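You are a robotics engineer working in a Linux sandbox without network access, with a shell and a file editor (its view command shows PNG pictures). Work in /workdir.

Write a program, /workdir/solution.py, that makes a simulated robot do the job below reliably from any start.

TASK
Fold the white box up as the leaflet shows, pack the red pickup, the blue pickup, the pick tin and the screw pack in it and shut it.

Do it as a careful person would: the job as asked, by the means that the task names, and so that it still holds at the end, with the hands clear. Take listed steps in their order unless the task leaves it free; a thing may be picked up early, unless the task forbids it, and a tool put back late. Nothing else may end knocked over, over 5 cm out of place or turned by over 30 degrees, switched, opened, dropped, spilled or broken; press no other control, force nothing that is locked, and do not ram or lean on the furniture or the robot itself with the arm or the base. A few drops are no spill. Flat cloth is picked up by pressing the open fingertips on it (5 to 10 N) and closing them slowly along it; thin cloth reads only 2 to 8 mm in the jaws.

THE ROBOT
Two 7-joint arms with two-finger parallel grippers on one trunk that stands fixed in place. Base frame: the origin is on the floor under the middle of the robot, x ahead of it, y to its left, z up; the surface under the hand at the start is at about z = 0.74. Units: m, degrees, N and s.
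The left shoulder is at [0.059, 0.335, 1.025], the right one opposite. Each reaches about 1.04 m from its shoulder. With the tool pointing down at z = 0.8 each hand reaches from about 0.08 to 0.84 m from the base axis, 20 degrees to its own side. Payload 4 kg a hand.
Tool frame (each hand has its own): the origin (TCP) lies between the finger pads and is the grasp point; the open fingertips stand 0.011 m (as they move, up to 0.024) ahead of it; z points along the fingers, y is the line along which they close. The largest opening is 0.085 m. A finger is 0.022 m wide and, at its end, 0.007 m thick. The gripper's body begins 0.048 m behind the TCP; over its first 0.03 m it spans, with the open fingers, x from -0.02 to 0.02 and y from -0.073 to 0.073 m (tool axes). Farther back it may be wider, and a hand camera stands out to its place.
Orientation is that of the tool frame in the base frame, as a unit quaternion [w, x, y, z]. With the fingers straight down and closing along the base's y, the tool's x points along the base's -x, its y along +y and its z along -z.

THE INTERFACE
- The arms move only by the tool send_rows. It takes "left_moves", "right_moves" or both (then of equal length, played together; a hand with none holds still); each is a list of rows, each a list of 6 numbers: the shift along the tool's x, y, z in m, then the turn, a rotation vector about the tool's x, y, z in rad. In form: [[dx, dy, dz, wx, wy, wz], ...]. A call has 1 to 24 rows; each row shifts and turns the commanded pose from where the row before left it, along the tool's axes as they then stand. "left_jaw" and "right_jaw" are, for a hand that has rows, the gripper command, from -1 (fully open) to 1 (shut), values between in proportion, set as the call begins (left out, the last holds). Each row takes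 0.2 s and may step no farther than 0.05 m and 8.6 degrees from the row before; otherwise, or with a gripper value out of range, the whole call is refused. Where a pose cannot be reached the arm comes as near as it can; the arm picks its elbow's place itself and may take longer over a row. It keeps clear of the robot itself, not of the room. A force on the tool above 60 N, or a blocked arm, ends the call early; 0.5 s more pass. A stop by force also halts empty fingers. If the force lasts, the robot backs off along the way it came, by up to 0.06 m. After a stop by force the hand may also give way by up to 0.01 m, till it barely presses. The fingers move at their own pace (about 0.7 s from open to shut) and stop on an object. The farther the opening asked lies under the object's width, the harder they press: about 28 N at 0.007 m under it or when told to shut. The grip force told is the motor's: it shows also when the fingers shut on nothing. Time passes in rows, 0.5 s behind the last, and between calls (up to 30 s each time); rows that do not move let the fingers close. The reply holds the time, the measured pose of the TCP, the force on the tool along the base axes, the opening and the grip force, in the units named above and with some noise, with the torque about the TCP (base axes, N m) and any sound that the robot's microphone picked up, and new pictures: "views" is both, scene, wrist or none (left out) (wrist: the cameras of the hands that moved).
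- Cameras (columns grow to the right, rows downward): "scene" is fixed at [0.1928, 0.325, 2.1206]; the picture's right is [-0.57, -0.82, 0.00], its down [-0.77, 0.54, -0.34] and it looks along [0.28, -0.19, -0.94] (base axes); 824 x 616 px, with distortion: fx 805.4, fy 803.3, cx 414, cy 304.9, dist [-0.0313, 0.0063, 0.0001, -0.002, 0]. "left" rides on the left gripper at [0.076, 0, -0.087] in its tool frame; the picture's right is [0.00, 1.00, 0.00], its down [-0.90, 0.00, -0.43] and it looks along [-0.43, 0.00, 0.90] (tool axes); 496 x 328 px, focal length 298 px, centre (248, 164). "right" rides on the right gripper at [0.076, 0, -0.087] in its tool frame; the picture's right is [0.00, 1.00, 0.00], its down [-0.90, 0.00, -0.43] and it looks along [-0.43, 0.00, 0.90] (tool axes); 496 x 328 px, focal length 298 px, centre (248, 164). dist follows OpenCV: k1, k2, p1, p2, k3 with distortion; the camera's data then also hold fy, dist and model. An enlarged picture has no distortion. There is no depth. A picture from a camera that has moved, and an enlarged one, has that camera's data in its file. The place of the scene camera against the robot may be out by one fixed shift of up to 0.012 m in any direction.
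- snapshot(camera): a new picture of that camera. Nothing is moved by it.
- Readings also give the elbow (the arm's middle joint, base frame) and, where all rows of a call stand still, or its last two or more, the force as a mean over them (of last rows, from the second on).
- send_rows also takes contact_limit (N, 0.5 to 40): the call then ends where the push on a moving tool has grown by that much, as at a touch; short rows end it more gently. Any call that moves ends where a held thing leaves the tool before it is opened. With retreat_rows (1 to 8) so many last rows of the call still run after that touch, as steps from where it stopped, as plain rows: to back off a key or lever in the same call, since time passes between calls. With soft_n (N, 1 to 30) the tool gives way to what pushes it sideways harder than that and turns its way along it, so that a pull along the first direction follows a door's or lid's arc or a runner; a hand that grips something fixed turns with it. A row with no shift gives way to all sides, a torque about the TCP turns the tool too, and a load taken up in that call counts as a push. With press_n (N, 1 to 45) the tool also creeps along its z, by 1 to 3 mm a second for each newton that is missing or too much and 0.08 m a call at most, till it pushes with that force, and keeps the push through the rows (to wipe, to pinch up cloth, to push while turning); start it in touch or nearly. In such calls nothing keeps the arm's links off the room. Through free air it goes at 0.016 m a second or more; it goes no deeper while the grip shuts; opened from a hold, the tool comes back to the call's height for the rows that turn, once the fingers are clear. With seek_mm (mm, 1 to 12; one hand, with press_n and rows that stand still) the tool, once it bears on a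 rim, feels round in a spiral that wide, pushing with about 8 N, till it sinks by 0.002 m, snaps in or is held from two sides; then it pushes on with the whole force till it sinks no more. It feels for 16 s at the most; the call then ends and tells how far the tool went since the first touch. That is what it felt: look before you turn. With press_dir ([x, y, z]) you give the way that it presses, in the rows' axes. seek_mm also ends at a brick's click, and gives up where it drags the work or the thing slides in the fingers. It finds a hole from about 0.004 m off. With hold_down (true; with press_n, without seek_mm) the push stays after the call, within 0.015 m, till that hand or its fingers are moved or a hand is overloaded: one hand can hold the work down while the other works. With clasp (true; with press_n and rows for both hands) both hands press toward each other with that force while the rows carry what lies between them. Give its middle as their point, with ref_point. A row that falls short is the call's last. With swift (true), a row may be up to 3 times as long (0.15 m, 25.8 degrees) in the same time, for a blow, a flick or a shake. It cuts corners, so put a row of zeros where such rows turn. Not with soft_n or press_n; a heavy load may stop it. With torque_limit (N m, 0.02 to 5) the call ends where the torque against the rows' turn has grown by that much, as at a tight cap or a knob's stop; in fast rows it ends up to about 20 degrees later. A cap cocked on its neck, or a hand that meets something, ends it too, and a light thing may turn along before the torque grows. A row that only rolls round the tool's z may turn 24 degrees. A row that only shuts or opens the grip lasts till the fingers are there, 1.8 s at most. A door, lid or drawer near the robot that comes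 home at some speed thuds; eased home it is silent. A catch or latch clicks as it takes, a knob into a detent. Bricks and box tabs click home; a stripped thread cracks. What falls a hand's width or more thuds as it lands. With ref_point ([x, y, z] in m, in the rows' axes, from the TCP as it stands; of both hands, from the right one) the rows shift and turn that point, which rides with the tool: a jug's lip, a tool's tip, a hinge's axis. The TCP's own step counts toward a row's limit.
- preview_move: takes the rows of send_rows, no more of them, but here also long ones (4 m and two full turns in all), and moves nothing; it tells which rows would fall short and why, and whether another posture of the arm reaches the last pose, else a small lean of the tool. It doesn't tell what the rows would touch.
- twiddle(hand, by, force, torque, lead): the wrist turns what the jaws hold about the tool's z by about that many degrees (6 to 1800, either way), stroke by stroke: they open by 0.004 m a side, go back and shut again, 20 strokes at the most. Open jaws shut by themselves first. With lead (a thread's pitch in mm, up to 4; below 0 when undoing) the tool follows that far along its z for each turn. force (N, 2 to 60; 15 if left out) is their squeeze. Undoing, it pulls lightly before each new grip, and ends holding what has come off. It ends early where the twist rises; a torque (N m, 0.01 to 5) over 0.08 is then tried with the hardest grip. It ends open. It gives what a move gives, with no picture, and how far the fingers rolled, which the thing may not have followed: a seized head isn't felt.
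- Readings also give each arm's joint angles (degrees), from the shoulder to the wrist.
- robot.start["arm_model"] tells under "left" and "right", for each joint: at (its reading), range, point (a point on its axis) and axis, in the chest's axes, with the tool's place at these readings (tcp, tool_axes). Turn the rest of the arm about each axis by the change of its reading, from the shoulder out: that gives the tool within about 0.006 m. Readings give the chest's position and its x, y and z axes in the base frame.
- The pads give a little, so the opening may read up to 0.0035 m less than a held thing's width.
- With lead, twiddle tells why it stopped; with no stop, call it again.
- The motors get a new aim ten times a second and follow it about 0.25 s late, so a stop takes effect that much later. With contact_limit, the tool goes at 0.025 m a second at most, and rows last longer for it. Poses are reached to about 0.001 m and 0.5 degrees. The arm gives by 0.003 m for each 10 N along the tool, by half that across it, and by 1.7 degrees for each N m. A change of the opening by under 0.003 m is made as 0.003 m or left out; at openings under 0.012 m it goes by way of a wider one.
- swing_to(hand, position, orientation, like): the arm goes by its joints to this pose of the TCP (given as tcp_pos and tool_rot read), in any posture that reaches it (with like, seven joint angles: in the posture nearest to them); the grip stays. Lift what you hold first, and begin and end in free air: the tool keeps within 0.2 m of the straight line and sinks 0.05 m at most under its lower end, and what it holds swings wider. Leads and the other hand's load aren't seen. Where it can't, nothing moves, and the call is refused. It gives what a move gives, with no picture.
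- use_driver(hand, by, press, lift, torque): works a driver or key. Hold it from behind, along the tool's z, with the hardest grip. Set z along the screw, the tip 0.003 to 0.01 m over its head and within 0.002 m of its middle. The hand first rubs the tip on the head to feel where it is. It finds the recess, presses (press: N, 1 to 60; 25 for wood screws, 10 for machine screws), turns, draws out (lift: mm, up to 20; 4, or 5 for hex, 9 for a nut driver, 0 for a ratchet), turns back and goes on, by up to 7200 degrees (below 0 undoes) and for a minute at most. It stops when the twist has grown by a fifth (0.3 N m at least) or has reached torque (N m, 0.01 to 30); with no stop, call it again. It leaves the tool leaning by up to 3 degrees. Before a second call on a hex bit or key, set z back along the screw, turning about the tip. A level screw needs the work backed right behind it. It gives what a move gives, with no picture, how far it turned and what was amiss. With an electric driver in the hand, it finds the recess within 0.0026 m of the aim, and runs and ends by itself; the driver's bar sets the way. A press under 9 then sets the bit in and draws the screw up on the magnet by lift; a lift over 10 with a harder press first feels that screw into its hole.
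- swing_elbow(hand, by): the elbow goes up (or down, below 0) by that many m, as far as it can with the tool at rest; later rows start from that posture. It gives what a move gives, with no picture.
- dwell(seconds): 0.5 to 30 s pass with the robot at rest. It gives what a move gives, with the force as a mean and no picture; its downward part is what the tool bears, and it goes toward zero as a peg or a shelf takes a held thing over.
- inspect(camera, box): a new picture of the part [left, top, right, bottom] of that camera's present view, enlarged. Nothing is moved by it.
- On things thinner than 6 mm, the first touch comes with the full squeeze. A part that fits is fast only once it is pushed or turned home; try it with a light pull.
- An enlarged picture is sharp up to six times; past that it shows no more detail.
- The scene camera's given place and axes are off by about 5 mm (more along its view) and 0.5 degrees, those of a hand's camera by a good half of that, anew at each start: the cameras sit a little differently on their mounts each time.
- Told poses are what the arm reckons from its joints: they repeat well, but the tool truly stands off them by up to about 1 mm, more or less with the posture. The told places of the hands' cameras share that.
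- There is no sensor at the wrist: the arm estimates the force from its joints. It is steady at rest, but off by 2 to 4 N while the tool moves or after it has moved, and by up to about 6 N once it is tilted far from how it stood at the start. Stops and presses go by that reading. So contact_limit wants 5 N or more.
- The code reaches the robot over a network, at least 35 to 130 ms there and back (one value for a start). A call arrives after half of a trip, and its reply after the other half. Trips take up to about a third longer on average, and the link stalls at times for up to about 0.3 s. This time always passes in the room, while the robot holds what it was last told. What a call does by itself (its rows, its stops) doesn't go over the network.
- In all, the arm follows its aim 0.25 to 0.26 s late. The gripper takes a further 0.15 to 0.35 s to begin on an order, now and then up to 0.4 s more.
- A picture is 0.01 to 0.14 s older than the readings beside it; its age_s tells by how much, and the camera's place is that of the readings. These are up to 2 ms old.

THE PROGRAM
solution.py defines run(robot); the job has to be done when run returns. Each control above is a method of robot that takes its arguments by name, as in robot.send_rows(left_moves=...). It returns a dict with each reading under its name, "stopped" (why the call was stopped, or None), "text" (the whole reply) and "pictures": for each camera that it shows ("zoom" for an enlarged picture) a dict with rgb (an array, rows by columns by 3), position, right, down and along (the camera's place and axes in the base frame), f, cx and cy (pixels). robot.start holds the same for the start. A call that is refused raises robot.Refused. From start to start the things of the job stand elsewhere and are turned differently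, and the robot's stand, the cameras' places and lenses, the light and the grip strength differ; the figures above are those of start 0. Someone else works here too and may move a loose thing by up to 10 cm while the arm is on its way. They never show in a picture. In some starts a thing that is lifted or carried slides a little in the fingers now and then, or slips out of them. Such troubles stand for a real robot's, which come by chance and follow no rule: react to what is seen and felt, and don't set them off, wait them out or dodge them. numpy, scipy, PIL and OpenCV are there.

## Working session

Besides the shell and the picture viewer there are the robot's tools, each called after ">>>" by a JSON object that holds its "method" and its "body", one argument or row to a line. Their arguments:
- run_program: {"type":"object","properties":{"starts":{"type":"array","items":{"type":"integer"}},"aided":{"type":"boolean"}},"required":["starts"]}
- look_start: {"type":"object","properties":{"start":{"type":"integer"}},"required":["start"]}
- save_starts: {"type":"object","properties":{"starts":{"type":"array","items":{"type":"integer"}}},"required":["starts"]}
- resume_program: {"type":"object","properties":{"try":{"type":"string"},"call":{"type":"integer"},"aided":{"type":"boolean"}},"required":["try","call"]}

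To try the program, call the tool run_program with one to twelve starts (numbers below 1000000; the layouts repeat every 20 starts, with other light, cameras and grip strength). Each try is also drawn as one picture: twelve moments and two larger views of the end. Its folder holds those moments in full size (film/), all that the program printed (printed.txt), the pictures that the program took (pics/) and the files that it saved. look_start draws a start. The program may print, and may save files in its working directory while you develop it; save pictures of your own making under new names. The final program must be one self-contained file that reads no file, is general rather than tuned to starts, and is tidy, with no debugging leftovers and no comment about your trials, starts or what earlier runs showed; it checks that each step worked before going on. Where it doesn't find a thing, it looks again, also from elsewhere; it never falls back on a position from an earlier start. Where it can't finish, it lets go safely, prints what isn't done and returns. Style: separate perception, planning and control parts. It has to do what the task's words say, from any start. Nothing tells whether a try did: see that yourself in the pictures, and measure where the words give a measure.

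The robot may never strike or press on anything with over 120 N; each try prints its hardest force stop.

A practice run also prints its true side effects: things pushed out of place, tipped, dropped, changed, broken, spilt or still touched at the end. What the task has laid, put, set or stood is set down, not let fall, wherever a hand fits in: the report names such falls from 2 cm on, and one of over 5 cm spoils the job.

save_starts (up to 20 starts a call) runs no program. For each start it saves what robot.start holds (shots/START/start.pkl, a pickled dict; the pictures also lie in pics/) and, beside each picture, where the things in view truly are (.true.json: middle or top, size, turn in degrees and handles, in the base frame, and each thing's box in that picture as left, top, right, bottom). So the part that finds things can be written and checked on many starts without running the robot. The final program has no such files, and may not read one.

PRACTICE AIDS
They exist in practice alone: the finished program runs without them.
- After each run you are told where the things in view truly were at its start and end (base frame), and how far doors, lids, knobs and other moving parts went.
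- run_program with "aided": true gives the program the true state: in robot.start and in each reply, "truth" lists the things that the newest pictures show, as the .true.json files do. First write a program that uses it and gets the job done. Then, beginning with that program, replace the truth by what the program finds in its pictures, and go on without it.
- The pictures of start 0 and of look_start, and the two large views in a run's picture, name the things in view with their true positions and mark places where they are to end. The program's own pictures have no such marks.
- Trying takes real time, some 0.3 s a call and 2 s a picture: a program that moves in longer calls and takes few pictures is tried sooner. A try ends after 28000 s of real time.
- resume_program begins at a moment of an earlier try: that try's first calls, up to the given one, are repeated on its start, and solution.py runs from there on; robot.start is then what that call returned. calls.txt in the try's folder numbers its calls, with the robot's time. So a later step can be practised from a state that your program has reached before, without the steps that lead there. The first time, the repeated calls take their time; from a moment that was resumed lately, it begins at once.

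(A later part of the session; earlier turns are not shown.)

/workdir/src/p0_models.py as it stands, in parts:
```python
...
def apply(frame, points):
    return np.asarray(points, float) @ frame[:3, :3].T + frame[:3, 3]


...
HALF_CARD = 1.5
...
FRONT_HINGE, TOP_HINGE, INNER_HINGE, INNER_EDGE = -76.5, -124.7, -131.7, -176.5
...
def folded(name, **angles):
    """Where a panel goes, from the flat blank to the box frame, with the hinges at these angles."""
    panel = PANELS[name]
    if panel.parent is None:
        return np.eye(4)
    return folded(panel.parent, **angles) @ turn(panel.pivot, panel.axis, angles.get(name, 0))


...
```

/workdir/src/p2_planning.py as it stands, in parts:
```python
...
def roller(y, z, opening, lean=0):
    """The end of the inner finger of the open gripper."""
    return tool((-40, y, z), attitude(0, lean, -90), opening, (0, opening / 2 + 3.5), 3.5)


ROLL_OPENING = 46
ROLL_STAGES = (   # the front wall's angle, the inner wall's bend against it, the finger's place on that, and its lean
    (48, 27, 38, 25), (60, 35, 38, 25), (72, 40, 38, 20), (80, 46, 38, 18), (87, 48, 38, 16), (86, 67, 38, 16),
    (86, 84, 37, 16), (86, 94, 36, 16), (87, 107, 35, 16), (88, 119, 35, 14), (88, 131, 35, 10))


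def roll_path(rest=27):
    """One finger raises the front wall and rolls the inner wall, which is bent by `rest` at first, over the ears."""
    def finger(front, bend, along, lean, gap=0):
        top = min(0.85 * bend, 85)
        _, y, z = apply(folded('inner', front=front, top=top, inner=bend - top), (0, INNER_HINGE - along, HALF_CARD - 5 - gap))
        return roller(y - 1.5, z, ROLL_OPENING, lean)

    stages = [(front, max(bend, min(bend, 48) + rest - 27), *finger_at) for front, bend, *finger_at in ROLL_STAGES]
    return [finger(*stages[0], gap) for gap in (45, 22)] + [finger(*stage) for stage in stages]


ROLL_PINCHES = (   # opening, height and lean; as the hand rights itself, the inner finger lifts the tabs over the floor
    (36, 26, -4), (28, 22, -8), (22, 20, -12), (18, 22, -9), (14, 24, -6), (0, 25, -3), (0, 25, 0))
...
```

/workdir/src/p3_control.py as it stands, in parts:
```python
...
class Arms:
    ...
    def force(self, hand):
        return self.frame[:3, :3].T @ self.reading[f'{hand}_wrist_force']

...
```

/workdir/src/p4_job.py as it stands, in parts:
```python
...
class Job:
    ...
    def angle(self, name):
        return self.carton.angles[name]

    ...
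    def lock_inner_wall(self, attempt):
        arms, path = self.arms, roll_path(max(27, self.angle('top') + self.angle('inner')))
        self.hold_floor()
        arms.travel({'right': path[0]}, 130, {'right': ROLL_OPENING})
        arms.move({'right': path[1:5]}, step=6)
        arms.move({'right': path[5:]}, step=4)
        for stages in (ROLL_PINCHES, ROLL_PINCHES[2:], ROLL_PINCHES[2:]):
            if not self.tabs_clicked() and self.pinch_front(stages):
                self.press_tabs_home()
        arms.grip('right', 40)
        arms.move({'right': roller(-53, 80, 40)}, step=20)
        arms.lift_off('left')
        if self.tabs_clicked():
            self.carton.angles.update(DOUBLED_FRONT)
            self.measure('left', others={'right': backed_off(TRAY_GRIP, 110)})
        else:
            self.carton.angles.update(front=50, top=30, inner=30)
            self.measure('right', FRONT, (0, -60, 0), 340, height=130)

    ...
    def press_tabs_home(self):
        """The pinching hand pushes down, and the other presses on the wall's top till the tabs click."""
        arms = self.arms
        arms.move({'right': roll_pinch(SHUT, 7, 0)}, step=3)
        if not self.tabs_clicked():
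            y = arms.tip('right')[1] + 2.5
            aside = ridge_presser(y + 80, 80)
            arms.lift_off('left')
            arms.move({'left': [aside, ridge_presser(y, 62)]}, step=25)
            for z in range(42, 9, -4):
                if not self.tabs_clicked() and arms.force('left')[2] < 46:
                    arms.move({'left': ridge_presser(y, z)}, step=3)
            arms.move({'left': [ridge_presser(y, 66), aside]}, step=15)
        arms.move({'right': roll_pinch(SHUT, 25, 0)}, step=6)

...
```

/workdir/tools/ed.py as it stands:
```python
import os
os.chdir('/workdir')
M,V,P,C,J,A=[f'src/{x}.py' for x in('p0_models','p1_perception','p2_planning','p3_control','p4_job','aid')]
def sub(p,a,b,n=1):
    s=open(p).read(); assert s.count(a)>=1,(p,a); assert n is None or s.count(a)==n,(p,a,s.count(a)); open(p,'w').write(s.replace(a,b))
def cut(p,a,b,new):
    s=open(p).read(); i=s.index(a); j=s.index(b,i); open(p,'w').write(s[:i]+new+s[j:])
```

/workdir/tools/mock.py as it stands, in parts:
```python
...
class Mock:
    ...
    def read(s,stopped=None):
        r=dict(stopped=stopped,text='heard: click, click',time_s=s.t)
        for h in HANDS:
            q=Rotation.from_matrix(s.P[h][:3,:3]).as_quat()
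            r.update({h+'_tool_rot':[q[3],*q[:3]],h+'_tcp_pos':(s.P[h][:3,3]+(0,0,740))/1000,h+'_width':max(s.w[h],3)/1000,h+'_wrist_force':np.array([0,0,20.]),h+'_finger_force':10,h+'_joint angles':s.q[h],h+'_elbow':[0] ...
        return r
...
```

>>> {"method": "run_program", "body": {
  "starts": [47,58,54,46,23,61],
  "aided": true
}}

```text
start 47: the program ran to its end; ended at 409 s after 184 calls; force stops 0; side effects: none; picture: runs/093_start47/film.png
truly, at the start (base frame, m): white box middle [0.539, 0.189, 0.741], turned 7.0 degrees; red pickup middle [0.572, -0.117, 0.75], turned 95.0 degrees; white box inside top [0.539, 0.191, 0.743], turned 7.0 degrees; blue pickup middle [0.49, -0.074, 0.75], turned 50.0 degrees; pick tin middle [0.669, -0.053, 0.749], turned 131.0 degrees; screw pack middle [0.779, -0.075, 0.749], turned -13.0 degrees; cream dome knob middle [0.51, -0.225, 0.749], turned 90.0 degrees; cream dome knob middle [0.58, -0.225, 0.749], turned 90.0 degrees; control pot middle [0.489, -0.291, 0.756], turned -82.0 degrees; control pot middle [0.559, -0.288, 0.756], turned -102.0 degrees; cream dome knob middle [0.65, -0.225, 0.749], turned 90.0 degrees; control pot middle [0.629, -0.29, 0.756], turned -85.0 degrees; white box back wall middle [0.528, 0.289, 0.741], turned to -0.0 degrees (shut 90.0, open 0.0); white box left side middle [0.43, 0.177, 0.741], turned to 0.0 degrees (shut 90.0, open 0.0); white box left back ear middle [0.418, 0.276, 0.741], turned to 0.0 degrees (shut 90.0, open 0.0); white box front wall middle [0.551, 0.089, 0.741], turned to -0.0 degrees (shut 90.0, open 0.0)
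truly, at the end (base frame, m): white box middle [0.546, 0.184, 0.742], turned 2.0 degrees; red pickup middle [0.572, -0.117, 0.75], turned 95.0 degrees; white box inside top [0.546, 0.186, 0.743], turned 2.0 degrees; blue pickup middle [0.49, -0.074, 0.75], turned 50.0 degrees; pick tin middle [0.669, -0.053, 0.749], turned 131.0 degrees; screw pack middle [0.779, -0.075, 0.749], turned -13.0 degrees; white box left front ear middle [0.491, 0.109, 0.766], turned to 89.6 degrees (shut 90.0, open 0.0); white box wall top middle [0.548, 0.111, 0.79], turned to 79.9 degrees (shut 90.0, open 0.0); white box inner wall middle [0.548, 0.114, 0.767], turned to 99.1 degrees (shut 90.0, open 0.0); white box front wall middle [0.548, 0.107, 0.766], turned to 89.5 degrees (shut 90.0, open 0.0); white box left side middle [0.459, 0.182, 0.766], turned to 88.8 degrees (shut 90.0, open 0.0); white box left back ear middle [0.456, 0.282, 0.765], turned to -0.9 degrees (shut 90.0, open 0.0); white box right side middle [0.633, 0.187, 0.766], turned to 88.8 degrees (shut 90.0, open 0.0); white box back wall middle [0.544, 0.285, 0.742], turned to 0.1 degrees (shut 90.0, open 0.0); white box right back ear middle [0.631, 0.287, 0.765], turned to -0.9 degrees (shut 90.0, open 0.0); white box lid middle [0.541, 0.38, 0.742], turned to -0.1 degrees (shut 90.0, open 0.0)
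truly, parts that move: white box back wall turns from 90 (shut) to 0 (open) degrees: -0 at the start, -0.8 to 1.3 on the way, 0.1 at the end; white box left side turns from 90 (shut) to 0 (open) degrees: 0 at the start, 0 to 136.4 on the way, 88.8 at the end; white box left back ear turns from 90 (shut) to 0 (open) degrees: 0 at the start, -4 to 0 on the way, -0.9 at the end; white box front wall turns from 90 (shut) to 0 (open) degrees: -0 at the start, -0 to 92.2 on the way, 89.5 at the end; white box left lid wing turns from 90 (shut) to 0 (open) degrees: 0 at the start, 0 to 0 on the way, 0 at the end; white box left front ear turns from 90 (shut) to 0 (open) degrees: -0 at the start, -4 to 132.5 on the way, 89.6 at the end; white box lid turns from 90 (shut) to 0 (open) degrees: 0 at the start, -0.1 to 0 on the way, -0.1 at the end; white box lid flap turns from 90 (shut) to 0 (open) degrees: 0 at the start, 0 to 0 on the way, 0 at the end
DONE

start 58: the program ran to its end; ended at 418 s after 175 calls; force stops 0; side effects: none; picture: runs/093_start58/film.png
truly, at the start (base frame, m): white box middle [0.379, 0.129, 0.741], turned 3.0 degrees; red pickup middle [0.281, -0.121, 0.75], turned 131.0 degrees; white box inside top [0.379, 0.13, 0.743], turned 3.0 degrees; blue pickup middle [0.324, -0.251, 0.75], turned -91.0 degrees; pick tin middle [0.583, -0.21, 0.749], turned 43.0 degrees; screw pack middle [0.471, -0.182, 0.749], turned 174.0 degrees; box leaflet middle [0.622, 0.109, 0.873], turned -90.0 degrees; jack socket middle [0.545, -0.39, 0.755], turned -96.0 degrees; cream dome knob middle [0.5, -0.325, 0.749], turned 90.0 degrees; control pot middle [0.479, -0.391, 0.756], turned -85.0 degrees; white box right side middle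 [0.49, 0.134, 0.741], turned to 0.0 degrees (shut 90.0, open 0.0); cream dome knob middle [0.43, -0.325, 0.749], turned 90.0 degrees; white box right front ear middle [0.494, 0.031, 0.741], turned to -0.0 degrees (shut 90.0, open 0.0); control plate leaflet middle [0.694, -0.55, 0.873], turned -90.0 degrees; white box right back ear middle [0.485, 0.234, 0.741], turned to 0.0 degrees (shut 90.0, open 0.0); white box front wall middle [0.384, 0.028, 0.741], turned to -0.0 degrees (shut 90.0, open 0.0)
truly, at the end (base frame, m): white box middle [0.358, 0.127, 0.742], turned 1.0 degrees; red pickup middle [0.281, -0.121, 0.75], turned 131.0 degrees; white box inside top [0.358, 0.129, 0.743], turned 1.0 degrees; blue pickup middle [0.324, -0.251, 0.75], turned -91.0 degrees; pick tin middle [0.583, -0.21, 0.749], turned 43.0 degrees; screw pack middle [0.471, -0.182, 0.749], turned 174.0 degrees; white box left front ear middle [0.301, 0.053, 0.766], turned to 89.6 degrees (shut 90.0, open 0.0); white box wall top middle [0.359, 0.054, 0.79], turned to 78.7 degrees (shut 90.0, open 0.0); white box inner wall middle [0.359, 0.058, 0.767], turned to 100.3 degrees (shut 90.0, open 0.0); white box front wall middle [0.359, 0.051, 0.766], turned to 89.5 degrees (shut 90.0, open 0.0); white box left side middle [0.271, 0.126, 0.766], turned to 88.8 degrees (shut 90.0, open 0.0); white box left back ear middle [0.269, 0.226, 0.765], turned to -0.9 degrees (shut 90.0, open 0.0); white box right side middle [0.445, 0.129, 0.766], turned to 88.8 degrees (shut 90.0, open 0.0); white box back wall middle [0.356, 0.228, 0.742], turned to 0.2 degrees (shut 90.0, open 0.0); white box right back ear middle [0.444, 0.229, 0.765], turned to -0.9 degrees (shut 90.0, open 0.0); white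 box lid middle [0.355, 0.324, 0.742], turned to -0.2 degrees (shut 90.0, open 0.0)
truly, parts that move: white box right side turns from 90 (shut) to 0 (open) degrees: 0 at the start, 0 to 137.2 on the way, 88.8 at the end; white box right front ear turns from 90 (shut) to 0 (open) degrees: -0 at the start, -5.6 to 136.2 on the way, 89.6 at the end; white box right back ear turns from 90 (shut) to 0 (open) degrees: 0 at the start, -5.6 to 0 on the way, -0.9 at the end; white box front wall turns from 90 (shut) to 0 (open) degrees: -0 at the start, -0 to 91.8 on the way, 89.5 at the end; white box back wall turns from 90 (shut) to 0 (open) degrees: -0 at the start, -1 to 0.4 on the way, 0.2 at the end; white box lid turns from 90 (shut) to 0 (open) degrees: 0 at the start, -0.2 to 0 on the way, -0.2 at the end; white box right lid wing turns from 90 (shut) to 0 (open) degrees: 0 at the start, 0 to 0 on the way, 0 at the end; white box inner wall turns from 90 (shut) to 0 (open) degrees: 0 at the start, 0 to 121.7 on the way, 100.3 at the end
DONE

start 54: the program ran to its end; ended at 460 s after 202 calls; force stops 0; side effects: none; picture: runs/093_start54/film.png
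truly, at the start (base frame, m): white box middle [0.545, 0.192, 0.741], turned 16.0 degrees; red pickup middle [0.448, -0.111, 0.75], turned 149.0 degrees; white box inside top [0.544, 0.194, 0.743], turned 16.0 degrees; blue pickup middle [0.622, -0.152, 0.75], turned 48.0 degrees; pick tin middle [0.65, -0.032, 0.749], turned -100.0 degrees; screw pack middle [0.759, -0.115, 0.749], turned -97.0 degrees; white box back wall middle [0.518, 0.289, 0.741], turned to -0.0 degrees (shut 90.0, open 0.0); cream dome knob middle [0.51, -0.225, 0.749], turned 90.0 degrees; control pot middle [0.489, -0.291, 0.756], turned -82.0 degrees; white box lid middle [0.492, 0.381, 0.741], turned to 0.0 degrees (shut 90.0, open 0.0); control pot middle [0.559, -0.289, 0.756], turned -102.0 degrees; cream dome knob middle [0.58, -0.225, 0.749], turned 90.0 degrees; white box right back ear middle [0.624, 0.318, 0.741], turned to 0.0 degrees (shut 90.0, open 0.0); white box right lid wing middle [0.588, 0.411, 0.741], turned to 0.0 degrees (shut 90.0, open 0.0); control pot middle [0.629, -0.291, 0.756], turned -85.0 degrees; cream dome knob middle [0.65, -0.225, 0.749], turned 90.0 degrees
truly, at the end (base frame, m): white box middle [0.541, 0.193, 0.742], turned 1.0 degrees; red pickup middle [0.448, -0.111, 0.75], turned 149.0 degrees; white box inside top [0.541, 0.195, 0.743], turned 1.0 degrees; blue pickup middle [0.622, -0.152, 0.75], turned 48.0 degrees; pick tin middle [0.65, -0.032, 0.749], turned -100.0 degrees; screw pack middle [0.759, -0.115, 0.749], turned -97.0 degrees; white box wall top middle [0.543, 0.119, 0.79], turned to 80.3 degrees (shut 90.0, open 0.0); white box front wall middle [0.543, 0.116, 0.766], turned to 89.5 degrees (shut 90.0, open 0.0); white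 box inner wall middle [0.543, 0.123, 0.767], turned to 98.7 degrees (shut 90.0, open 0.0); white box left side middle [0.454, 0.191, 0.766], turned to 88.8 degrees (shut 90.0, open 0.0); white box left back ear middle [0.452, 0.291, 0.765], turned to -0.0 degrees (shut 90.0, open 0.0); white box right side middle [0.628, 0.195, 0.766], turned to 88.8 degrees (shut 90.0, open 0.0); white box back wall middle [0.539, 0.294, 0.742], turned to 0.1 degrees (shut 90.0, open 0.0); white box right back ear middle [0.626, 0.295, 0.765], turned to -1.1 degrees (shut 90.0, open 0.0); white box lid middle [0.536, 0.389, 0.742], turned to -0.1 degrees (shut 90.0, open 0.0); white box left lid wing middle [0.436, 0.39, 0.742], turned to 0.1 degrees (shut 90.0, open 0.0)
truly, parts that move: white box back wall turns from 90 (shut) to 0 (open) degrees: -0 at the start, -0.4 to 0.8 on the way, 0.1 at the end; white box lid turns from 90 (shut) to 0 (open) degrees: 0 at the start, -0.1 to 0 on the way, -0.1 at the end; white box right back ear turns from 90 (shut) to 0 (open) degrees: 0 at the start, -3.4 to 0 on the way, -1.1 at the end; white box right lid wing turns from 90 (shut) to 0 (open) degrees: 0 at the start, 0 to 0 on the way, 0 at the end; white box left back ear turns from 90 (shut) to 0 (open) degrees: 0 at the start, 0 to 0 on the way, -0 at the end; white box left side turns from 90 (shut) to 0 (open) degrees: 0 at the start, 0 to 134 on the way, 88.8 at the end; white box left lid wing turns from 90 (shut) to 0 (open) degrees: 0 at the start, 0 to 0.1 on the way, 0.1 at the end; white box left front ear turns from 90 (shut) to 0 (open) degrees: -0 at the start, -0.1 to 134.4 on the way, 89.6 at the end
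DONE

start 46: the program ran to its end; ended at 442 s after 193 calls; force stops 0; side effects: none; picture: runs/093_start46/film.png
truly, at the start (base frame, m): white box middle [0.358, 0.239, 0.741], turned -27.0 degrees; red pickup middle [0.265, -0.052, 0.75], turned -155.0 degrees; white box inside top [0.359, 0.241, 0.743], turned -27.0 degrees; blue pickup middle [0.529, 0.086, 0.75], turned 66.0 degrees; pick tin middle [0.461, -0.154, 0.749], turned 137.0 degrees; screw pack middle [0.371, -0.046, 0.749], turned -180.0 degrees; cream dome knob middle [0.5, -0.225, 0.749], turned 90.0 degrees; cream dome knob middle [0.43, -0.225, 0.749], turned 90.0 degrees; jack socket middle [0.545, -0.29, 0.755], turned -96.0 degrees; white box right lid wing middle [0.539, 0.37, 0.741], turned to 0.0 degrees (shut 90.0, open 0.0); control pot middle [0.479, -0.29, 0.756], turned -85.0 degrees; white box lid middle [0.449, 0.413, 0.741], turned to 0.0 degrees (shut 90.0, open 0.0); white box lid flap middle [0.491, 0.494, 0.741], turned to 0.0 degrees (shut 90.0, open 0.0); control pot middle [0.409, -0.288, 0.756], turned -102.0 degrees; cream dome knob middle [0.36, -0.225, 0.749], turned 90.0 degrees; white box right back ear middle [0.502, 0.277, 0.741], turned to 0.0 degrees (shut 90.0, open 0.0)
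truly, at the end (base frame, m): white box middle [0.393, 0.271, 0.742], turned -2.0 degrees; red pickup middle [0.265, -0.052, 0.75], turned -155.0 degrees; white box inside top [0.393, 0.273, 0.743], turned -2.0 degrees; blue pickup middle [0.529, 0.086, 0.75], turned 66.0 degrees; pick tin middle [0.461, -0.154, 0.749], turned 137.0 degrees; screw pack middle [0.371, -0.046, 0.749], turned -180.0 degrees; white box left front ear middle [0.333, 0.2, 0.766], turned to 89.6 degrees (shut 90.0, open 0.0); white box wall top middle [0.391, 0.198, 0.79], turned to 79.7 degrees (shut 90.0, open 0.0); white box front wall middle [0.391, 0.195, 0.766], turned to 89.5 degrees (shut 90.0, open 0.0); white box inner wall middle [0.391, 0.202, 0.767], turned to 99.3 degrees (shut 90.0, open 0.0); white box left side middle [0.306, 0.274, 0.766], turned to 88.9 degrees (shut 90.0, open 0.0); white box left back ear middle [0.309, 0.374, 0.765], turned to -0.8 degrees (shut 90.0, open 0.0); white box right side middle [0.48, 0.269, 0.766], turned to 88.9 degrees (shut 90.0, open 0.0); white box back wall middle [0.396, 0.372, 0.742], turned to 0.1 degrees (shut 90.0, open 0.0); white box right back ear middle [0.484, 0.369, 0.765], turned to -0.9 degrees (shut 90.0, open 0.0); white box lid middle [0.399, 0.468, 0.742], turned to -0.1 degrees (shut 90.0, open 0.0)
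truly, parts that move: white box right lid wing turns from 90 (shut) to 0 (open) degrees: 0 at the start, 0 to 0.1 on the way, 0.1 at the end; white box lid turns from 90 (shut) to 0 (open) degrees: 0 at the start, -0.1 to 0 on the way, -0.1 at the end; white box lid flap turns from 90 (shut) to 0 (open) degrees: 0 at the start, 0 to 0 on the way, 0 at the end; white box right back ear turns from 90 (shut) to 0 (open) degrees: 0 at the start, -5.1 to 0 on the way, -0.9 at the end; white box right side turns from 90 (shut) to 0 (open) degrees: 0 at the start, 0 to 137 on the way, 88.9 at the end; white box back wall turns from 90 (shut) to 0 (open) degrees: -0 at the start, -0.2 to 0.5 on the way, 0.1 at the end; white box front wall turns from 90 (shut) to 0 (open) degrees: -0 at the start, -0 to 92.4 on the way, 89.5 at the end; white box right front ear turns from 90 (shut) to 0 (open) degrees: -0 at the start, -5.2 to 135.5 on the way, 89.6 at the end
DONE

start 23: the program ran to its end; ended at 441 s after 195 calls; force stops 0; side effects: none; picture: runs/093_start23/film.png
truly, at the start (base frame, m): white box middle [0.508, 0.177, 0.741], turned 19.0 degrees; red pickup middle [0.423, -0.226, 0.75], turned 80.0 degrees; white box inside top [0.507, 0.179, 0.743], turned 19.0 degrees; blue pickup middle [0.439, -0.124, 0.75], turned 17.0 degrees; pick tin middle [0.535, -0.248, 0.749], turned -123.0 degrees; screw pack middle [0.547, -0.089, 0.749], turned 134.0 degrees; white box front wall middle [0.541, 0.082, 0.741], turned to -0.0 degrees (shut 90.0, open 0.0); white box wall top middle [0.55, 0.056, 0.741], turned to -0.0 degrees (shut 90.0, open 0.0); white box right side middle [0.613, 0.213, 0.741], turned to 0.0 degrees (shut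 90.0, open 0.0); cream dome knob middle [0.51, -0.325, 0.749], turned 90.0 degrees; white box left side middle [0.403, 0.141, 0.741], turned to 0.0 degrees (shut 90.0, open 0.0); white box back wall middle [0.475, 0.272, 0.741], turned to -0.0 degrees (shut 90.0, open 0.0); white box inner wall middle [0.559, 0.031, 0.741], turned to 0.0 degrees (shut 90.0, open 0.0); white box right front ear middle [0.646, 0.116, 0.741], turned to -0.0 degrees (shut 90.0, open 0.0); cream dome knob middle [0.58, -0.325, 0.749], turned 90.0 degrees; white box left front ear middle [0.437, 0.044, 0.741], turned to -0.0 degrees (shut 90.0, open 0.0)
truly, at the end (base frame, m): white box middle [0.508, 0.168, 0.742], turned 2.0 degrees; red pickup middle [0.423, -0.226, 0.75], turned 80.0 degrees; white box inside top [0.508, 0.17, 0.743], turned 2.0 degrees; blue pickup middle [0.439, -0.124, 0.75], turned 17.0 degrees; screw pack middle [0.547, -0.089, 0.749], turned 134.0 degrees; white box left front ear middle [0.452, 0.093, 0.766], turned to 89.6 degrees (shut 90.0, open 0.0); white box wall top middle [0.51, 0.095, 0.79], turned to 81.4 degrees (shut 90.0, open 0.0); white box front wall middle [0.51, 0.091, 0.766], turned to 89.5 degrees (shut 90.0, open 0.0); white box inner wall middle [0.51, 0.099, 0.767], turned to 97.7 degrees (shut 90.0, open 0.0); white box left side middle [0.421, 0.166, 0.766], turned to 88.8 degrees (shut 90.0, open 0.0); white box left back ear middle [0.418, 0.266, 0.765], turned to -0.8 degrees (shut 90.0, open 0.0); white box right side middle [0.595, 0.171, 0.766], turned to 88.8 degrees (shut 90.0, open 0.0); white box back wall middle [0.505, 0.269, 0.742], turned to 0.1 degrees (shut 90.0, open 0.0); white box right back ear middle [0.593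, 0.271, 0.765], turned to -1.1 degrees (shut 90.0, open 0.0); white box lid middle [0.503, 0.364, 0.742], turned to -0.1 degrees (shut 90.0, open 0.0); white box left lid wing middle [0.402, 0.365, 0.742], turned to 0.1 degrees (shut 90.0, open 0.0)
truly, parts that move: white box front wall turns from 90 (shut) to 0 (open) degrees: -0 at the start, -0 to 92.3 on the way, 89.5 at the end; white box wall top turns from 90 (shut) to 0 (open) degrees: -0 at the start, -0 to 83 on the way, 81.4 at the end; white box right side turns from 90 (shut) to 0 (open) degrees: 0 at the start, 0 to 136.2 on the way, 88.8 at the end; white box left side turns from 90 (shut) to 0 (open) degrees: 0 at the start, 0 to 138.7 on the way, 88.8 at the end; white box back wall turns from 90 (shut) to 0 (open) degrees: -0 at the start, -0.6 to 0.3 on the way, 0.1 at the end; white box inner wall turns from 90 (shut) to 0 (open) degrees: 0 at the start, 0 to 122.8 on the way, 97.7 at the end; white box right front ear turns from 90 (shut) to 0 (open) degrees: -0 at the start, -3.5 to 137 on the way, 89.6 at the end; white box left front ear turns from 90 (shut) to 0 (open) degrees: -0 at the start, -8.8 to 135.7 on the way, 89.6 at the end
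DONE

start 61: the program ran to its end; ended at 422 s after 184 calls; force stops 0; side effects: none; picture: runs/093_start61/film.png
truly, at the start (base frame, m): white box middle [0.449, 0.265, 0.741], turned 1.0 degrees; red pickup middle [0.398, -0.108, 0.75], turned 76.0 degrees; white box inside top [0.449, 0.267, 0.743], turned 1.0 degrees; blue pickup middle [0.392, 0.035, 0.75], turned 104.0 degrees; pick tin middle [0.692, -0.027, 0.749], turned 80.0 degrees; screw pack middle [0.517, -0.022, 0.749], turned 7.0 degrees; white box right side middle [0.56, 0.268, 0.741], turned to 0.0 degrees (shut 90.0, open 0.0); white box right back ear middle [0.557, 0.368, 0.741], turned to 0.0 degrees (shut 90.0, open 0.0); white box back wall middle [0.446, 0.366, 0.741], turned to -0.0 degrees (shut 90.0, open 0.0); cream dome knob middle [0.46, -0.175, 0.749], turned 90.0 degrees; cream dome knob middle [0.53, -0.175, 0.749], turned 90.0 degrees; white box right front ear middle [0.562, 0.166, 0.741], turned to -0.0 degrees (shut 90.0, open 0.0); white box front wall middle [0.452, 0.165, 0.741], turned to -0.0 degrees (shut 90.0, open 0.0); box leaflet middle [0.769, 0.273, 0.873], turned -96.0 degrees; control pot middle [0.439, -0.241, 0.756], turned -82.0 degrees; white box right lid wing middle [0.544, 0.467, 0.741], turned to 0.0 degrees (shut 90.0, open 0.0)
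truly, at the end (base frame, m): white box middle [0.461, 0.219, 0.742], turned 0.0 degrees; red pickup middle [0.398, -0.108, 0.75], turned 76.0 degrees; white box inside top [0.461, 0.22, 0.743], turned 0.0 degrees; blue pickup middle [0.491, -0.103, 0.75], turned 135.0 degrees; pick tin middle [0.692, -0.027, 0.749], turned 80.0 degrees; screw pack middle [0.517, -0.022, 0.749], turned 7.0 degrees; white box wall top middle [0.461, 0.145, 0.79], turned to 79.3 degrees (shut 90.0, open 0.0); white box inner wall middle [0.461, 0.149, 0.767], turned to 99.7 degrees (shut 90.0, open 0.0); white box front wall middle [0.461, 0.142, 0.766], turned to 89.5 degrees (shut 90.0, open 0.0); white box left side middle [0.374, 0.219, 0.766], turned to 88.8 degrees (shut 90.0, open 0.0); white box left back ear middle [0.374, 0.319, 0.765], turned to -1.1 degrees (shut 90.0, open 0.0); white box right side middle [0.548, 0.219, 0.766], turned to 88.8 degrees (shut 90.0, open 0.0); white box back wall middle [0.461, 0.319, 0.742], turned to 0.0 degrees (shut 90.0, open 0.0); white box right back ear middle [0.549, 0.319, 0.765], turned to -0.8 degrees (shut 90.0, open 0.0); white box lid middle [0.461, 0.415, 0.741], turned to -0.0 degrees (shut 90.0, open 0.0); white box left lid wing middle [0.361, 0.418, 0.742], turned to 0.0 degrees (shut 90.0, open 0.0)
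truly, parts that move: white box right side turns from 90 (shut) to 0 (open) degrees: 0 at the start, 0 to 138.3 on the way, 88.8 at the end; white box right back ear turns from 90 (shut) to 0 (open) degrees: 0 at the start, -7.9 to 0 on the way, -0.8 at the end; white box back wall turns from 90 (shut) to 0 (open) degrees: -0 at the start, -0 to -0 on the way, 0 at the end; white box right front ear turns from 90 (shut) to 0 (open) degrees: -0 at the start, -7.9 to 131.2 on the way, 89.6 at the end; white box front wall turns from 90 (shut) to 0 (open) degrees: -0 at the start, -0 to 90.5 on the way, 89.5 at the end; white box right lid wing turns from 90 (shut) to 0 (open) degrees: 0 at the start, 0 to 0 on the way, 0 at the end; white box left side turns from 90 (shut) to 0 (open) degrees: 0 at the start, 0 to 135.8 on the way, 88.8 at the end; white box left front ear turns from 90 (shut) to 0 (open) degrees: -0 at the start, -2.8 to 133.3 on the way, 89.6 at the end
DONE
```

```bash
cd /workdir; for s in 47 58 54 46 23 61; do echo == $s; ./ps 093.$s "crease_wall|lock_inner_wall:[0-9]+ r|pinch_front.*(top|in)=|heard|SAY|FAIL" 125 | cut -d' ' -f2- | sed -E 's/^[a-z_]+:[0-9]+ //'; done
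```

```text
== 47
r [1 -187 0] e[1 -9 0] F[-1 -13 2] w0 
r [1 -183 22] e[2 -8 -2] F[-1 -12 0] w0 fr=5 top=8 in=7
r [2 -154 49] e[2 -2 5] F[0 -9 8] w0 fr=-0 top=54 in=16
r [0 -176 63] e[1 1 0] F[4 -2 0] w0 top=25 in=2
r [-38 -189 53] e[1 1 0] F[1 -1 -0] w46 
r [-39 -101 75] e[0 1 -0] F[3 -4 0] w46 nfe=83 ffe=84 fr=72 top=35
r [-39 -54 40] e[1 13 18] F[1 5 22] w49 g9 ns=85 fs=84 nfe=110 ffe=108 fr=92 top=42 in=57
r [-39 -63 22] e[0 1 0] F[1 -2 0] w35 nfe=90 ffe=90 fr=88 top=52 in=89
r [-39 -68 22] e[1 1 2] F[3 -1 4] w27 g5 in=104
r [-39 -74 19] e[0 -0 0] F[-0 -1 2] w21 ns=88 fs=88 in=118
r [-39 -74 20] e[1 0 -0] F[0 -3 1] w18 g4 top=50 in=121
r [-40 -75 22] e[-0 0 0] F[2 -1 -1] w14 g5 top=52
r [-40 -75 23] e[-1 -0 1] F[2 -2 -2] w9 g37 top=58
l [69 -71 51] e[3 0 30] F[-12 9 44] w0 | ARMS194 heard: click, click top=81 in=100
r [-40 -75 22] e[-0 -1 1] F[2 -1 -1] w40 
r [-40 -76 75] e[-0 -0 0] F[3 -1 -1] w40 
r [-86 -78 106] e[0 -0 1] F[3 -2 -0] w40 
== 58
r [0 -188 0] e[0 -10 0] F[0 -17 3] w0 
r [-0 -183 22] e[-0 -7 -1] F[1 -12 1] w0 fr=4 top=10 in=9
r [-0 -155 49] e[-1 -3 3] F[-0 -7 8] w0 fr=-0 top=54 in=15
r [-0 -177 63] e[-0 -0 0] F[1 -1 -0] w0 top=25 in=2
r [-38 -190 53] e[1 1 0] F[-2 1 2] w46 
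r [-40 -102 76] e[-0 1 0] F[1 -0 1] w46 ns=74 nfe=84 ffe=84 fr=72 top=36
r [-39 -66 22] e[0 0 0] F[2 3 3] w47 ns=86 fs=86 nfe=89 ffe=89 fr=87 top=58 in=76
r [-39 -66 22] e[0 0 0] F[2 3 3] w47 
r [-40 -64 22] e[-0 -1 -0] F[1 -1 3] w37 in=84
r [-40 -68 20] e[-0 1 0] F[-1 -2 0] w29 fr=90 top=51 in=102
r [-39 -72 21] e[1 2 2] F[1 2 3] w22 in=114
r [-39 -74 21] e[0 1 0] F[1 -1 1] w18 in=118
r [-39 -75 22] e[0 0 0] F[0 -3 2] w10 g19 top=57 in=122
l [67 -71 51] e[2 1 10] F[-4 4 22] w0 | ARMS203 heard: click, click ns=89 fs=89 top=80 in=100
r [-40 -73 21] e[-0 0 0] F[1 1 -2] w40 
r [-39 -75 75] e[0 1 0] F[1 -0 -1] w40 
r [-85 -77 106] e[1 0 0] F[-1 1 -0] w40 
== 54
r [0 -188 0] e[0 -10 -0] F[-2 -13 4] w0 
r [0 -184 23] e[1 -8 -1] F[0 -10 0] w0 fr=6 top=8 in=7
r [1 -155 49] e[1 -3 3] F[-1 -5 5] w0 fr=-0 top=55 in=14
r [-0 -178 64] e[-0 -1 1] F[2 1 -1] w0 top=25 in=-1
r [-39 -192 51] e[1 -0 0] F[-1 1 2] w46 
r [-40 -104 77] e[0 -1 1] F[0 -2 2] w46 nfe=83 ffe=83 fr=72 top=36
r [-39 -55 41] e[0 12 20] F[-1 5 25] w50 g10 ns=84 fs=84 nfe=114 ffe=112 fr=92 top=46 in=48
r [-39 -57 43] e[1 6 21] F[-7 -3 29] w41 g26 nfe=108 ffe=107 top=23 in=82
r [-39 -68 21] e[0 1 1] F[0 -1 2] w28 ns=87 fs=87 nfe=91 ffe=91 fr=90 top=56 in=98
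r [-39 -73 21] e[0 1 2] F[0 -1 5] w21 g8 in=110
r [-40 -75 21] e[-0 1 -1] F[1 3 0] w13 in=119
r [-40 -74 20] e[-0 -0 -1] F[1 -2 -1] w9 g30 top=58
l [68 -71 52] e[2 1 22] F[-8 7 36] w0 | ARMS192 heard: click, click top=82 in=99
r [-40 -73 21] e[-0 1 -1] F[1 0 0] w40 
r [-39 -76 74] e[0 0 -1] F[0 1 0] w40 
r [-86 -77 106] e[0 1 -0] F[0 1 2] w40 
== 46
r [-0 -189 0] e[-1 -11 -0] F[-3 -14 6] w0 
r [-0 -185 23] e[-0 -8 -1] F[-2 -12 2] w0 fr=5 top=8 in=8
r [-0 -156 49] e[-0 -3 3] F[-1 -5 5] w0 fr=-0 top=54 in=15
r [-0 -178 64] e[-1 -1 0] F[-1 2 1] w0 top=25 in=1
r [-40 -190 53] e[-1 -0 0] F[0 2 2] w46 
r [-40 -102 76] e[-1 -0 1] F[1 -0 1] w46 ns=74 nfe=84 ffe=84 fr=73 top=34
r [-40 -57 41] e[-0 10 20] F[-1 5 24] w49 g8 ns=84 fs=84 nfe=109 ffe=109 fr=92 top=42 in=54
r [-40 -59 42] e[-0 4 20] F[-4 -3 26] w40 g15 nfe=102 ffe=102 top=19 in=91
r [-40 -68 22] e[-1 1 2] F[-1 1 3] w27 ns=87 fs=87 nfe=91 ffe=91 top=52 in=101
r [-40 -72 22] e[-0 1 3] F[-0 1 4] w23 g4 in=110
r [-39 -74 21] e[0 1 0] F[-4 -0 2] w18 g3 in=117
r [-39 -75 22] e[1 0 0] F[0 0 -1] w15 g4 in=120
r [-39 -75 22] e[0 -0 0] F[-3 -2 2] w9 g35 top=56
l [66 -72 52] e[-0 0 15] F[-6 6 35] w0 | ARMS194 heard: click, click top=81 in=100
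r [-39 -73 21] e[0 0 -0] F[1 1 0] w40 
r [-39 -76 74] e[1 0 0] F[-0 1 1] w40 
r [-86 -77 105] e[0 0 -0] F[2 1 0] w40 
== 23
r [-1 -189 0] e[-1 -11 -0] F[-2 -16 4] w0 
r [-0 -185 22] e[-1 -8 -2] F[-2 -12 -1] w0 fr=5 top=8 in=8
r [0 -157 49] e[0 -3 2] F[-1 -8 5] w0 fr=-0 top=52 in=16
r [-0 -177 63] e[-1 0 0] F[-0 1 -2] w0 top=24 in=2
r [-41 -190 54] e[-1 0 0] F[-1 -0 2] w46 
r [-40 -102 76] e[-1 0 1] F[1 -2 0] w46 nfe=85 ffe=85 fr=75 top=32
r [-40 -55 40] e[-1 12 18] F[-3 5 22] w50 g10 ns=84 fs=84 nfe=108 ffe=109 fr=92 top=39 in=59
r [-40 -59 42] e[-1 4 19] F[-6 -5 28] w40 g18 nfe=101 ffe=102 top=17 in=93
r [-41 -68 23] e[-2 1 3] F[-2 0 5] w28 g6 ns=86 nfe=92 ffe=92 top=47 in=104
r [-40 -73 22] e[-1 1 3] F[-2 -1 4] w22 fs=87 in=116
r [-40 -74 21] e[-1 1 1] F[-1 -0 1] w18 g4 in=121
r [-41 -75 22] e[-1 0 1] F[2 -0 -2] w9 g36 top=56
l [67 -73 53] e[1 -0 23] F[-10 7 37] w0 | ARMS195 heard: click, click ns=89 top=82 in=98
r [-40 -73 21] e[-1 0 -0] F[-0 -0 -2] w40 
r [-40 -76 74] e[-1 0 0] F[-1 -1 -2] w40 
r [-86 -78 107] e[-0 -0 1] F[0 0 0] w40 
== 61
r [-0 -187 -0] e[-0 -9 -0] F[1 -11 -0] w0 
r [0 -183 22] e[0 -8 -1] F[1 -7 -1] w0 fr=5 top=9 in=8
r [0 -154 48] e[1 -2 4] F[2 -4 6] w0 fr=-0 top=56 in=14
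r [-0 -177 62] e[-1 -0 -0] F[0 1 -0] w0 top=26 in=-0
r [-39 -191 53] e[0 -0 -0] F[2 3 -2] w46 
r [-40 -102 76] e[-0 -0 1] F[2 2 -1] w46 nfe=83 ffe=83 fr=70 top=38 in=4
r [-39 -62 30] e[1 5 9] F[2 5 8] w48 g4 ns=92 fs=90 nfe=97 ffe=89 fr=86 top=92 in=20
r [-39 -61 25] e[0 2 3] F[3 2 4] w36 nfe=90 in=44
r [-39 -68 21] e[0 1 1] F[3 4 0] w29 top=96 in=55
r [-39 -73 21] e[1 1 2] F[3 3 1] w26 g12 fr=89 in=64
r [-39 -73 22] e[1 2 1] F[4 3 1] w23 g14 top=90 in=70
r [-39 -74 22] e[1 1 1] F[2 3 0] w19 g13 ns=89 top=80 in=84
r [-39 -76 22] e[1 -1 1] F[1 -1 2] w12 g20 top=69 in=106
r [-39 -76 22] e[1 -2 1] F[-0 -2 3] w9 g24 top=72
r [-39 -76 21] e[1 -2 18] F[-4 -10 30] w10 g25 heard: click, click top=79 in=101
r [-39 -73 21] e[1 0 -0] F[1 1 -2] w40 
r [-39 -76 74] e[1 0 0] F[1 2 -1] w40 
r [-85 -77 106] e[1 0 0] F[0 1 -2] w40 
```

```bash
cd /workdir; python3 - <<'E'
exec(open('tools/ed.py').read())
cut(P,"ROLL_STAGES = (","ROLL_PINCHES = (",'''ROLL_STAGES = (   # the front wall's angle, the inner wall's bend against it, the finger's place on that, and its lean
    (48, 27, 39, 25), (60, 35, 39, 25), (72, 40, 39, 20), (80, 46, 39, 15), (88, 48, 39, 10), (88, 67, 39, 5),
    (88, 84, 38, 0), (88, 94, 37, 0), (88, 107, 36, 0), (88, 119, 36, 0), (88, 131, 35, 0))


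def roll_path(rest_bend=0, least_lean=0):
    """One finger raises the front wall and rolls the inner wall over the ears. A leaning finger can push harder."""
    def finger(front, bend, along, lean, gap=0):
        bend = max(bend, min(bend, 48) + rest_bend - 33)
        top = min(0.85 * bend, 85)
        _, y, z = apply(folded('inner', front=front, top=top, inner=bend - top), (0, INNER_HINGE - along, HALF_CARD - 5 - gap))
        return roller(y - 1.5, z, ROLL_OPENING, max(lean, least_lean))

    return [finger(*ROLL_STAGES[0], gap) for gap in (35, 15)] + [finger(*stage) for stage in ROLL_STAGES]


''')
sub(J,"        arms, path = self.arms, roll_path(max(27, self.angle('top') + self.angle('inner')))\n","        arms, path = self.arms, roll_path(self.angle('top') + self.angle('inner'), 14 * (attempt > 0))\n")
E
./mk at=089.47:180 last=4; for s in 53 55 56 57 58 59 60; do ./ps 089.$s "lift_side.*F.*w0 *(ns|ARMS|\| ARMS|$)" 100 | grep -v '| l' | grep " r \[" | cut -d' ' -f3- | tr '\n' ';'; echo; done
```

```text
resume 089_start47 call 180
```

>>> {"method": "resume_program", "body": {
  "try": "089_start47",
  "call": 180,
  "aided": true
}}

```text
start 47: the program ran to its end; ended at 541 s after 67 calls; force stops 0; side effects: none; picture: runs/094_start47/film.png
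truly, at the start (base frame, m): white box middle [0.539, 0.189, 0.741], turned 7.0 degrees; red pickup middle [0.572, -0.117, 0.75], turned 95.0 degrees; white box inside top [0.539, 0.191, 0.743], turned 7.0 degrees; blue pickup middle [0.49, -0.074, 0.75], turned 50.0 degrees; pick tin middle [0.669, -0.053, 0.749], turned 131.0 degrees; screw pack middle [0.779, -0.075, 0.749], turned -13.0 degrees; cream dome knob middle [0.51, -0.225, 0.749], turned 90.0 degrees; cream dome knob middle [0.58, -0.225, 0.749], turned 90.0 degrees; control pot middle [0.489, -0.291, 0.756], turned -82.0 degrees; control pot middle [0.559, -0.288, 0.756], turned -102.0 degrees; cream dome knob middle [0.65, -0.225, 0.749], turned 90.0 degrees; control pot middle [0.629, -0.29, 0.756], turned -85.0 degrees; white box back wall middle [0.528, 0.289, 0.741], turned to -0.0 degrees (shut 90.0, open 0.0); white box left side middle [0.43, 0.177, 0.741], turned to 0.0 degrees (shut 90.0, open 0.0); white box left back ear middle [0.418, 0.276, 0.741], turned to 0.0 degrees (shut 90.0, open 0.0); white box front wall middle [0.551, 0.089, 0.741], turned to -0.0 degrees (shut 90.0, open 0.0)
truly, at the end (base frame, m): white box middle [0.552, 0.191, 0.742], turned 1.0 degrees; red pickup middle [0.572, -0.117, 0.75], turned 95.0 degrees; white box inside top [0.552, 0.193, 0.743], turned 1.0 degrees; blue pickup middle [0.49, -0.074, 0.75], turned 50.0 degrees; pick tin middle [0.669, -0.053, 0.749], turned 131.0 degrees; screw pack middle [0.779, -0.075, 0.749], turned -13.0 degrees; white box left front ear middle [0.495, 0.117, 0.766], turned to 89.6 degrees (shut 90.0, open 0.0); white box wall top middle [0.553, 0.118, 0.79], turned to 81.4 degrees (shut 90.0, open 0.0); white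 box front wall middle [0.553, 0.114, 0.766], turned to 89.5 degrees (shut 90.0, open 0.0); white box inner wall middle [0.553, 0.121, 0.767], turned to 97.7 degrees (shut 90.0, open 0.0); white box left side middle [0.465, 0.19, 0.766], turned to 88.9 degrees (shut 90.0, open 0.0); white box left back ear middle [0.464, 0.291, 0.765], turned to -1.3 degrees (shut 90.0, open 0.0); white box right side middle [0.639, 0.192, 0.766], turned to 88.9 degrees (shut 90.0, open 0.0); white box back wall middle [0.551, 0.292, 0.742], turned to 0.1 degrees (shut 90.0, open 0.0); white box right back ear middle [0.639, 0.292, 0.765], turned to -1.0 degrees (shut 90.0, open 0.0); white box lid middle [0.55, 0.387, 0.742], turned to -0.1 degrees (shut 90.0, open 0.0)
truly, parts that move: white box back wall turns from 90 (shut) to 0 (open) degrees: -0 at the start, -0.5 to 0.7 on the way, 0.1 at the end; white box left side turns from 90 (shut) to 0 (open) degrees: 0 at the start, 0 to 88.9 on the way, 88.9 at the end; white box left back ear turns from 90 (shut) to 0 (open) degrees: 0 at the start, -1.3 to 0 on the way, -1.3 at the end; white box front wall turns from 90 (shut) to 0 (open) degrees: -0 at the start, -0 to 92.8 on the way, 89.5 at the end; white box right back ear turns from 90 (shut) to 0 (open) degrees: -1 at the start, -1 to -1 on the way, -1 at the end; white box right side turns from 90 (shut) to 0 (open) degrees: 74 at the start, 73.5 to 88.9 on the way, 88.9 at the end; white box lid turns from 90 (shut) to 0 (open) degrees: -0.1 at the start, -0.1 to 0 on the way, -0.1 at the end; white box right front ear turns from 90 (shut) to 0 (open) degrees: 76.8 at the start, 76.8 to 103 on the way, 89.6 at the end
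DONE
```

```bash
cd /workdir; ./ps last "lock_inner_wall:[0-9]+ r|pinch_front.*(top|in)=|heard|SAY|FAIL|FIT" 135 | cut -d' ' -f2- | sed -E 's/^[a-z_]+:[0-9]+ //'
```

```text
r [-41 -180 54] e[-1 2 -0] F[1 -2 -0] w46 top=6
r [-41 -102 77] e[-1 1 1] F[3 -3 0] w46 nfe=82 ffe=83 fr=70 top=9 in=38
r [-39 -65 30] e[0 3 4] F[2 -0 7] w51 ns=77 fs=78 nfe=89 ffe=88 fr=83 top=15 in=76
r [-40 -63 28] e[-0 -0 5] F[2 -8 7] w40 g12 nfe=103 ffe=103 fr=93 top=12
r [-40 -65 28] e[0 4 8] F[3 -3 11] w38 g14 top=9 in=80
r [-39 -68 29] e[0 6 10] F[1 -1 13] w37 g18 in=83
r [-39 -72 30] e[0 3 8] F[1 -2 12] w34 g18 nfe=89 ffe=89 in=87
r [-39 -71 30] e[0 3 9] F[-1 -5 12] w34 g18 in=83
r [-39 -71 29] e[0 3 10] F[-1 -6 14] w34 g18 nfe=92 ffe=92 top=12 in=88
r [-39 -71 30] e[0 3 9] F[0 -3 11] w34 g19 in=84
r [-39 -71 29] e[0 3 10] F[-1 -6 14] w34 g18 nfe=92 ffe=92 fr=91 in=87
r [-39 -71 30] e[0 3 9] F[2 -3 13] w34 g18 in=84
r [-39 -70 33] e[0 3 11] F[1 -3 5] w45 in=72
r [-40 -74 75] e[-1 2 1] F[2 -3 0] w42 nfe=86 ffe=86 fr=75 top=8 in=60
r [-0 -80 207] e[-0 1 0] F[3 -1 -1] w85 nfe=78 ffe=79 fr=52 in=50
FIT 210_lock_inner_wall moved [0 5 -1] fr=49 top=29 in=30 err [-0 -1 0] true ns=78 fs=79 nfe=78 ffe=79 fr=52 top=6 in=50
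r [-40 -162 74] e[-1 1 1] F[2 -2 -0] w46 
r [-41 -84 68] e[-1 1 1] F[3 -4 1] w46 nfe=84 ffe=85 fr=73 in=62
r [-40 -56 40] e[-0 10 20] F[-1 -3 24] w48 g8 ns=80 nfe=99 ffe=96 fr=92 top=11 in=87
r [-39 -59 32] e[0 5 10] F[-1 -5 13] w36 g4 ns=83 fs=83 nfe=91 ffe=91 top=19 in=108
r [-39 -63 31] e[1 6 11] F[1 -1 13] w31 g16 top=23 in=113
r [-39 -66 30] e[0 7 11] F[1 2 16] w27 g34 top=29 in=117
r [-39 -69 29] e[0 5 9] F[2 1 11] w19 g5 ns=87 fs=87 top=36 in=123
r [-39 -74 22] e[0 1 1] F[2 1 4] w16 g6 top=47
r [-39 -75 23] e[0 -0 1] F[2 -1 2] w9 g37 top=57
l [68 -71 52] e[3 0 30] F[-13 8 46] w0 | ARMS189 heard: click, click top=82 in=98
r [-40 -73 22] e[-0 0 0] F[1 -1 -1] w40 
r [-40 -75 75] e[-0 1 1] F[2 -1 1] w40 
r [-86 -77 106] e[0 1 1] F[3 -3 -0] w40 
FIT 247_lock_inner_wall moved [2 -2 -0] err [0 -1 -0] true ns=89 fs=89 nfe=90 ffe=90 fr=90 top=81 in=98
```

```bash
cd /workdir; python3 - <<'E'
exec(open('tools/ed.py').read())
sub(J,"for z in range(42, 9, -4):","for z in range(42, 1, -4):")
sub(J,"arms.force('left')[2] < 46:","arms.force('left')[2] < 49:")
E
grep -l "no hold on the lid" runs/*/log.txt | tr '\n' ' '; ./ps 089.53 . 150 | sed -n '/STEP 6/,/SAY/p' | head -20; ./ps 089.55 . 150 | sed -n '/STEP 6/,/FIT/p' | head -8; grep -h SAY runs/0[6-9]*/log.txt | cut -c1-130 | sort | uniq -c
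```

```text
runs/068_start27/log.txt runs/069_start38/log.txt runs/089_start53/log.txt STEP 6 raise the back wall and fold the wings and the tuck flap call 234 t=540 real=567
235 pinch_lid:1919 r [-85 -11 36] e[-1 -1 1] F[0 -2 1] w3 g37 
238 pinch_lid:1921 l [-106 245 85] e[0 -0 -0] F[1 0 2] w50 
239 pinch_lid:1922 l [-106 229 39] e[1 -0 -0] F[-1 -1 -0] w50 
240 pinch_lid:1924 l [-103 106 153] e[1 0 -1] F[-1 -0 2] w50 | r [-85 -6 28] e[-0 -0 5] F[1 -5 8] w3 g36 
241 pinch_lid:1926 l [-103 106 153] e[1 0 -1] F[-1 0 2] w0 
SAY Trouble while trying to raise the back wall and fold the wings and the tuck flap: the left hand has no hold on the lid. [('fold_lid', 1887), ('ach
STEP 6 raise the back wall and fold the wings and the tuck flap call 211 t=479 real=458
212 pinch_lid:1919 r [-88 -9 36] e[0 1 1] F[2 1 0] w3 g27 
215 pinch_lid:1921 l [-107 246 86] e[-1 -0 -0] F[-1 -1 0] w50 
216 pinch_lid:1922 l [-107 228 39] e[-0 -1 0] F[-2 -2 1] w50 
217 pinch_lid:1924 l [-103 106 153] e[-0 0 -0] F[-1 -1 0] w50 | r [-87 -4 23] e[1 1 1] F[1 1 2] w3 g27 nbe=88 bk=63 lid=11
218 pinch_lid:1926 l [-103 106 154] e[0 0 0] F[-2 1 2] w3 g27 bk=74 lid=6
219 fold_lid_part:1896 l [-103 77 157] e[-0 1 1] F[-0 -2 3] w3 g26 bk=85
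221 fold_lid_part:1904 l [-77 66 158] e[-1 1 1] F[-5 -2 -1] w3 g27 lid=2 nw=104
     14 SAY Trouble while trying to fold the sides up: the hands would run into each other. [('fold_sides', 1734), ('achieve', 1622), ('<l
      1 SAY Trouble while trying to fold the sides up: the near side does not stay up. [('fold_sides', 1520)]
      3 SAY Trouble while trying to fold the sides up: the near side does not stay up. [('fold_sides', 1716)]
      3 SAY Trouble while trying to pack the things: the blue pickup is not in the box. []
      3 SAY Trouble while trying to pack the things: the blue pickup is not to be seen. [('pack', 1791), ('achieve', 1432), ('<lambda>', 1
      1 SAY Trouble while trying to pack the things: the hands are in each other's way. [('pack', 1968), ('pick', 2215), ('pick', 1915)]
      3 SAY Trouble while trying to pack the things: the hands are in each other's way. [('pack', 1973), ('pick', 2217), ('pick', 1920)]
      1 SAY Trouble while trying to pack the things: the red pickup has slipped out. [('pack', 1992), ('stow', 2003), ('carry', 2273), ('t
      1 SAY Trouble while trying to pack the things: the red pickup has slipped out. [('pack', 1997), ('stow', 2008), ('carry', 2278), ('t
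      2 SAY Trouble while trying to pack the things: the red pickup is not to be seen. [('pack', 1935), ('pick', 2182), ('pick', 1874), ('
      1 SAY Trouble while trying to pack the things: the right hand cannot follow its path. [('pack', 1935), ('pick', 2182), ('pick', 1874
      1 SAY Trouble while trying to pack the things: the right hand cannot follow its path. [('pack', 1997), ('pick', 2241), ('pick', 1934
      2 SAY Trouble while trying to pack the things: the right hand cannot follow its path. [('take_stock', 1599), ('measure', 1590), ('lo
      2 SAY Trouble while trying to raise the back wall and fold the wings and the tuck flap: the left hand has no hold on the lid. [('fol
      3 SAY Trouble while trying to raise the front wall and lock the inner wall: the tabs do not click home. []
      4 SAY Trying again to pack the things: row 1 steps farther than a row can; nothing moved. [('pack', 1780), ('achieve', 1422), ('<lam
      1 SAY Trying again to raise the back wall and fold the wings and the tuck flap: the left hand has no hold on the lid. [('fold_lid', 
      1 SAY Trying again to raise the front wall and lock the inner wall: the left hand cannot follow its path. [('fold_front', 1575), ('p
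```

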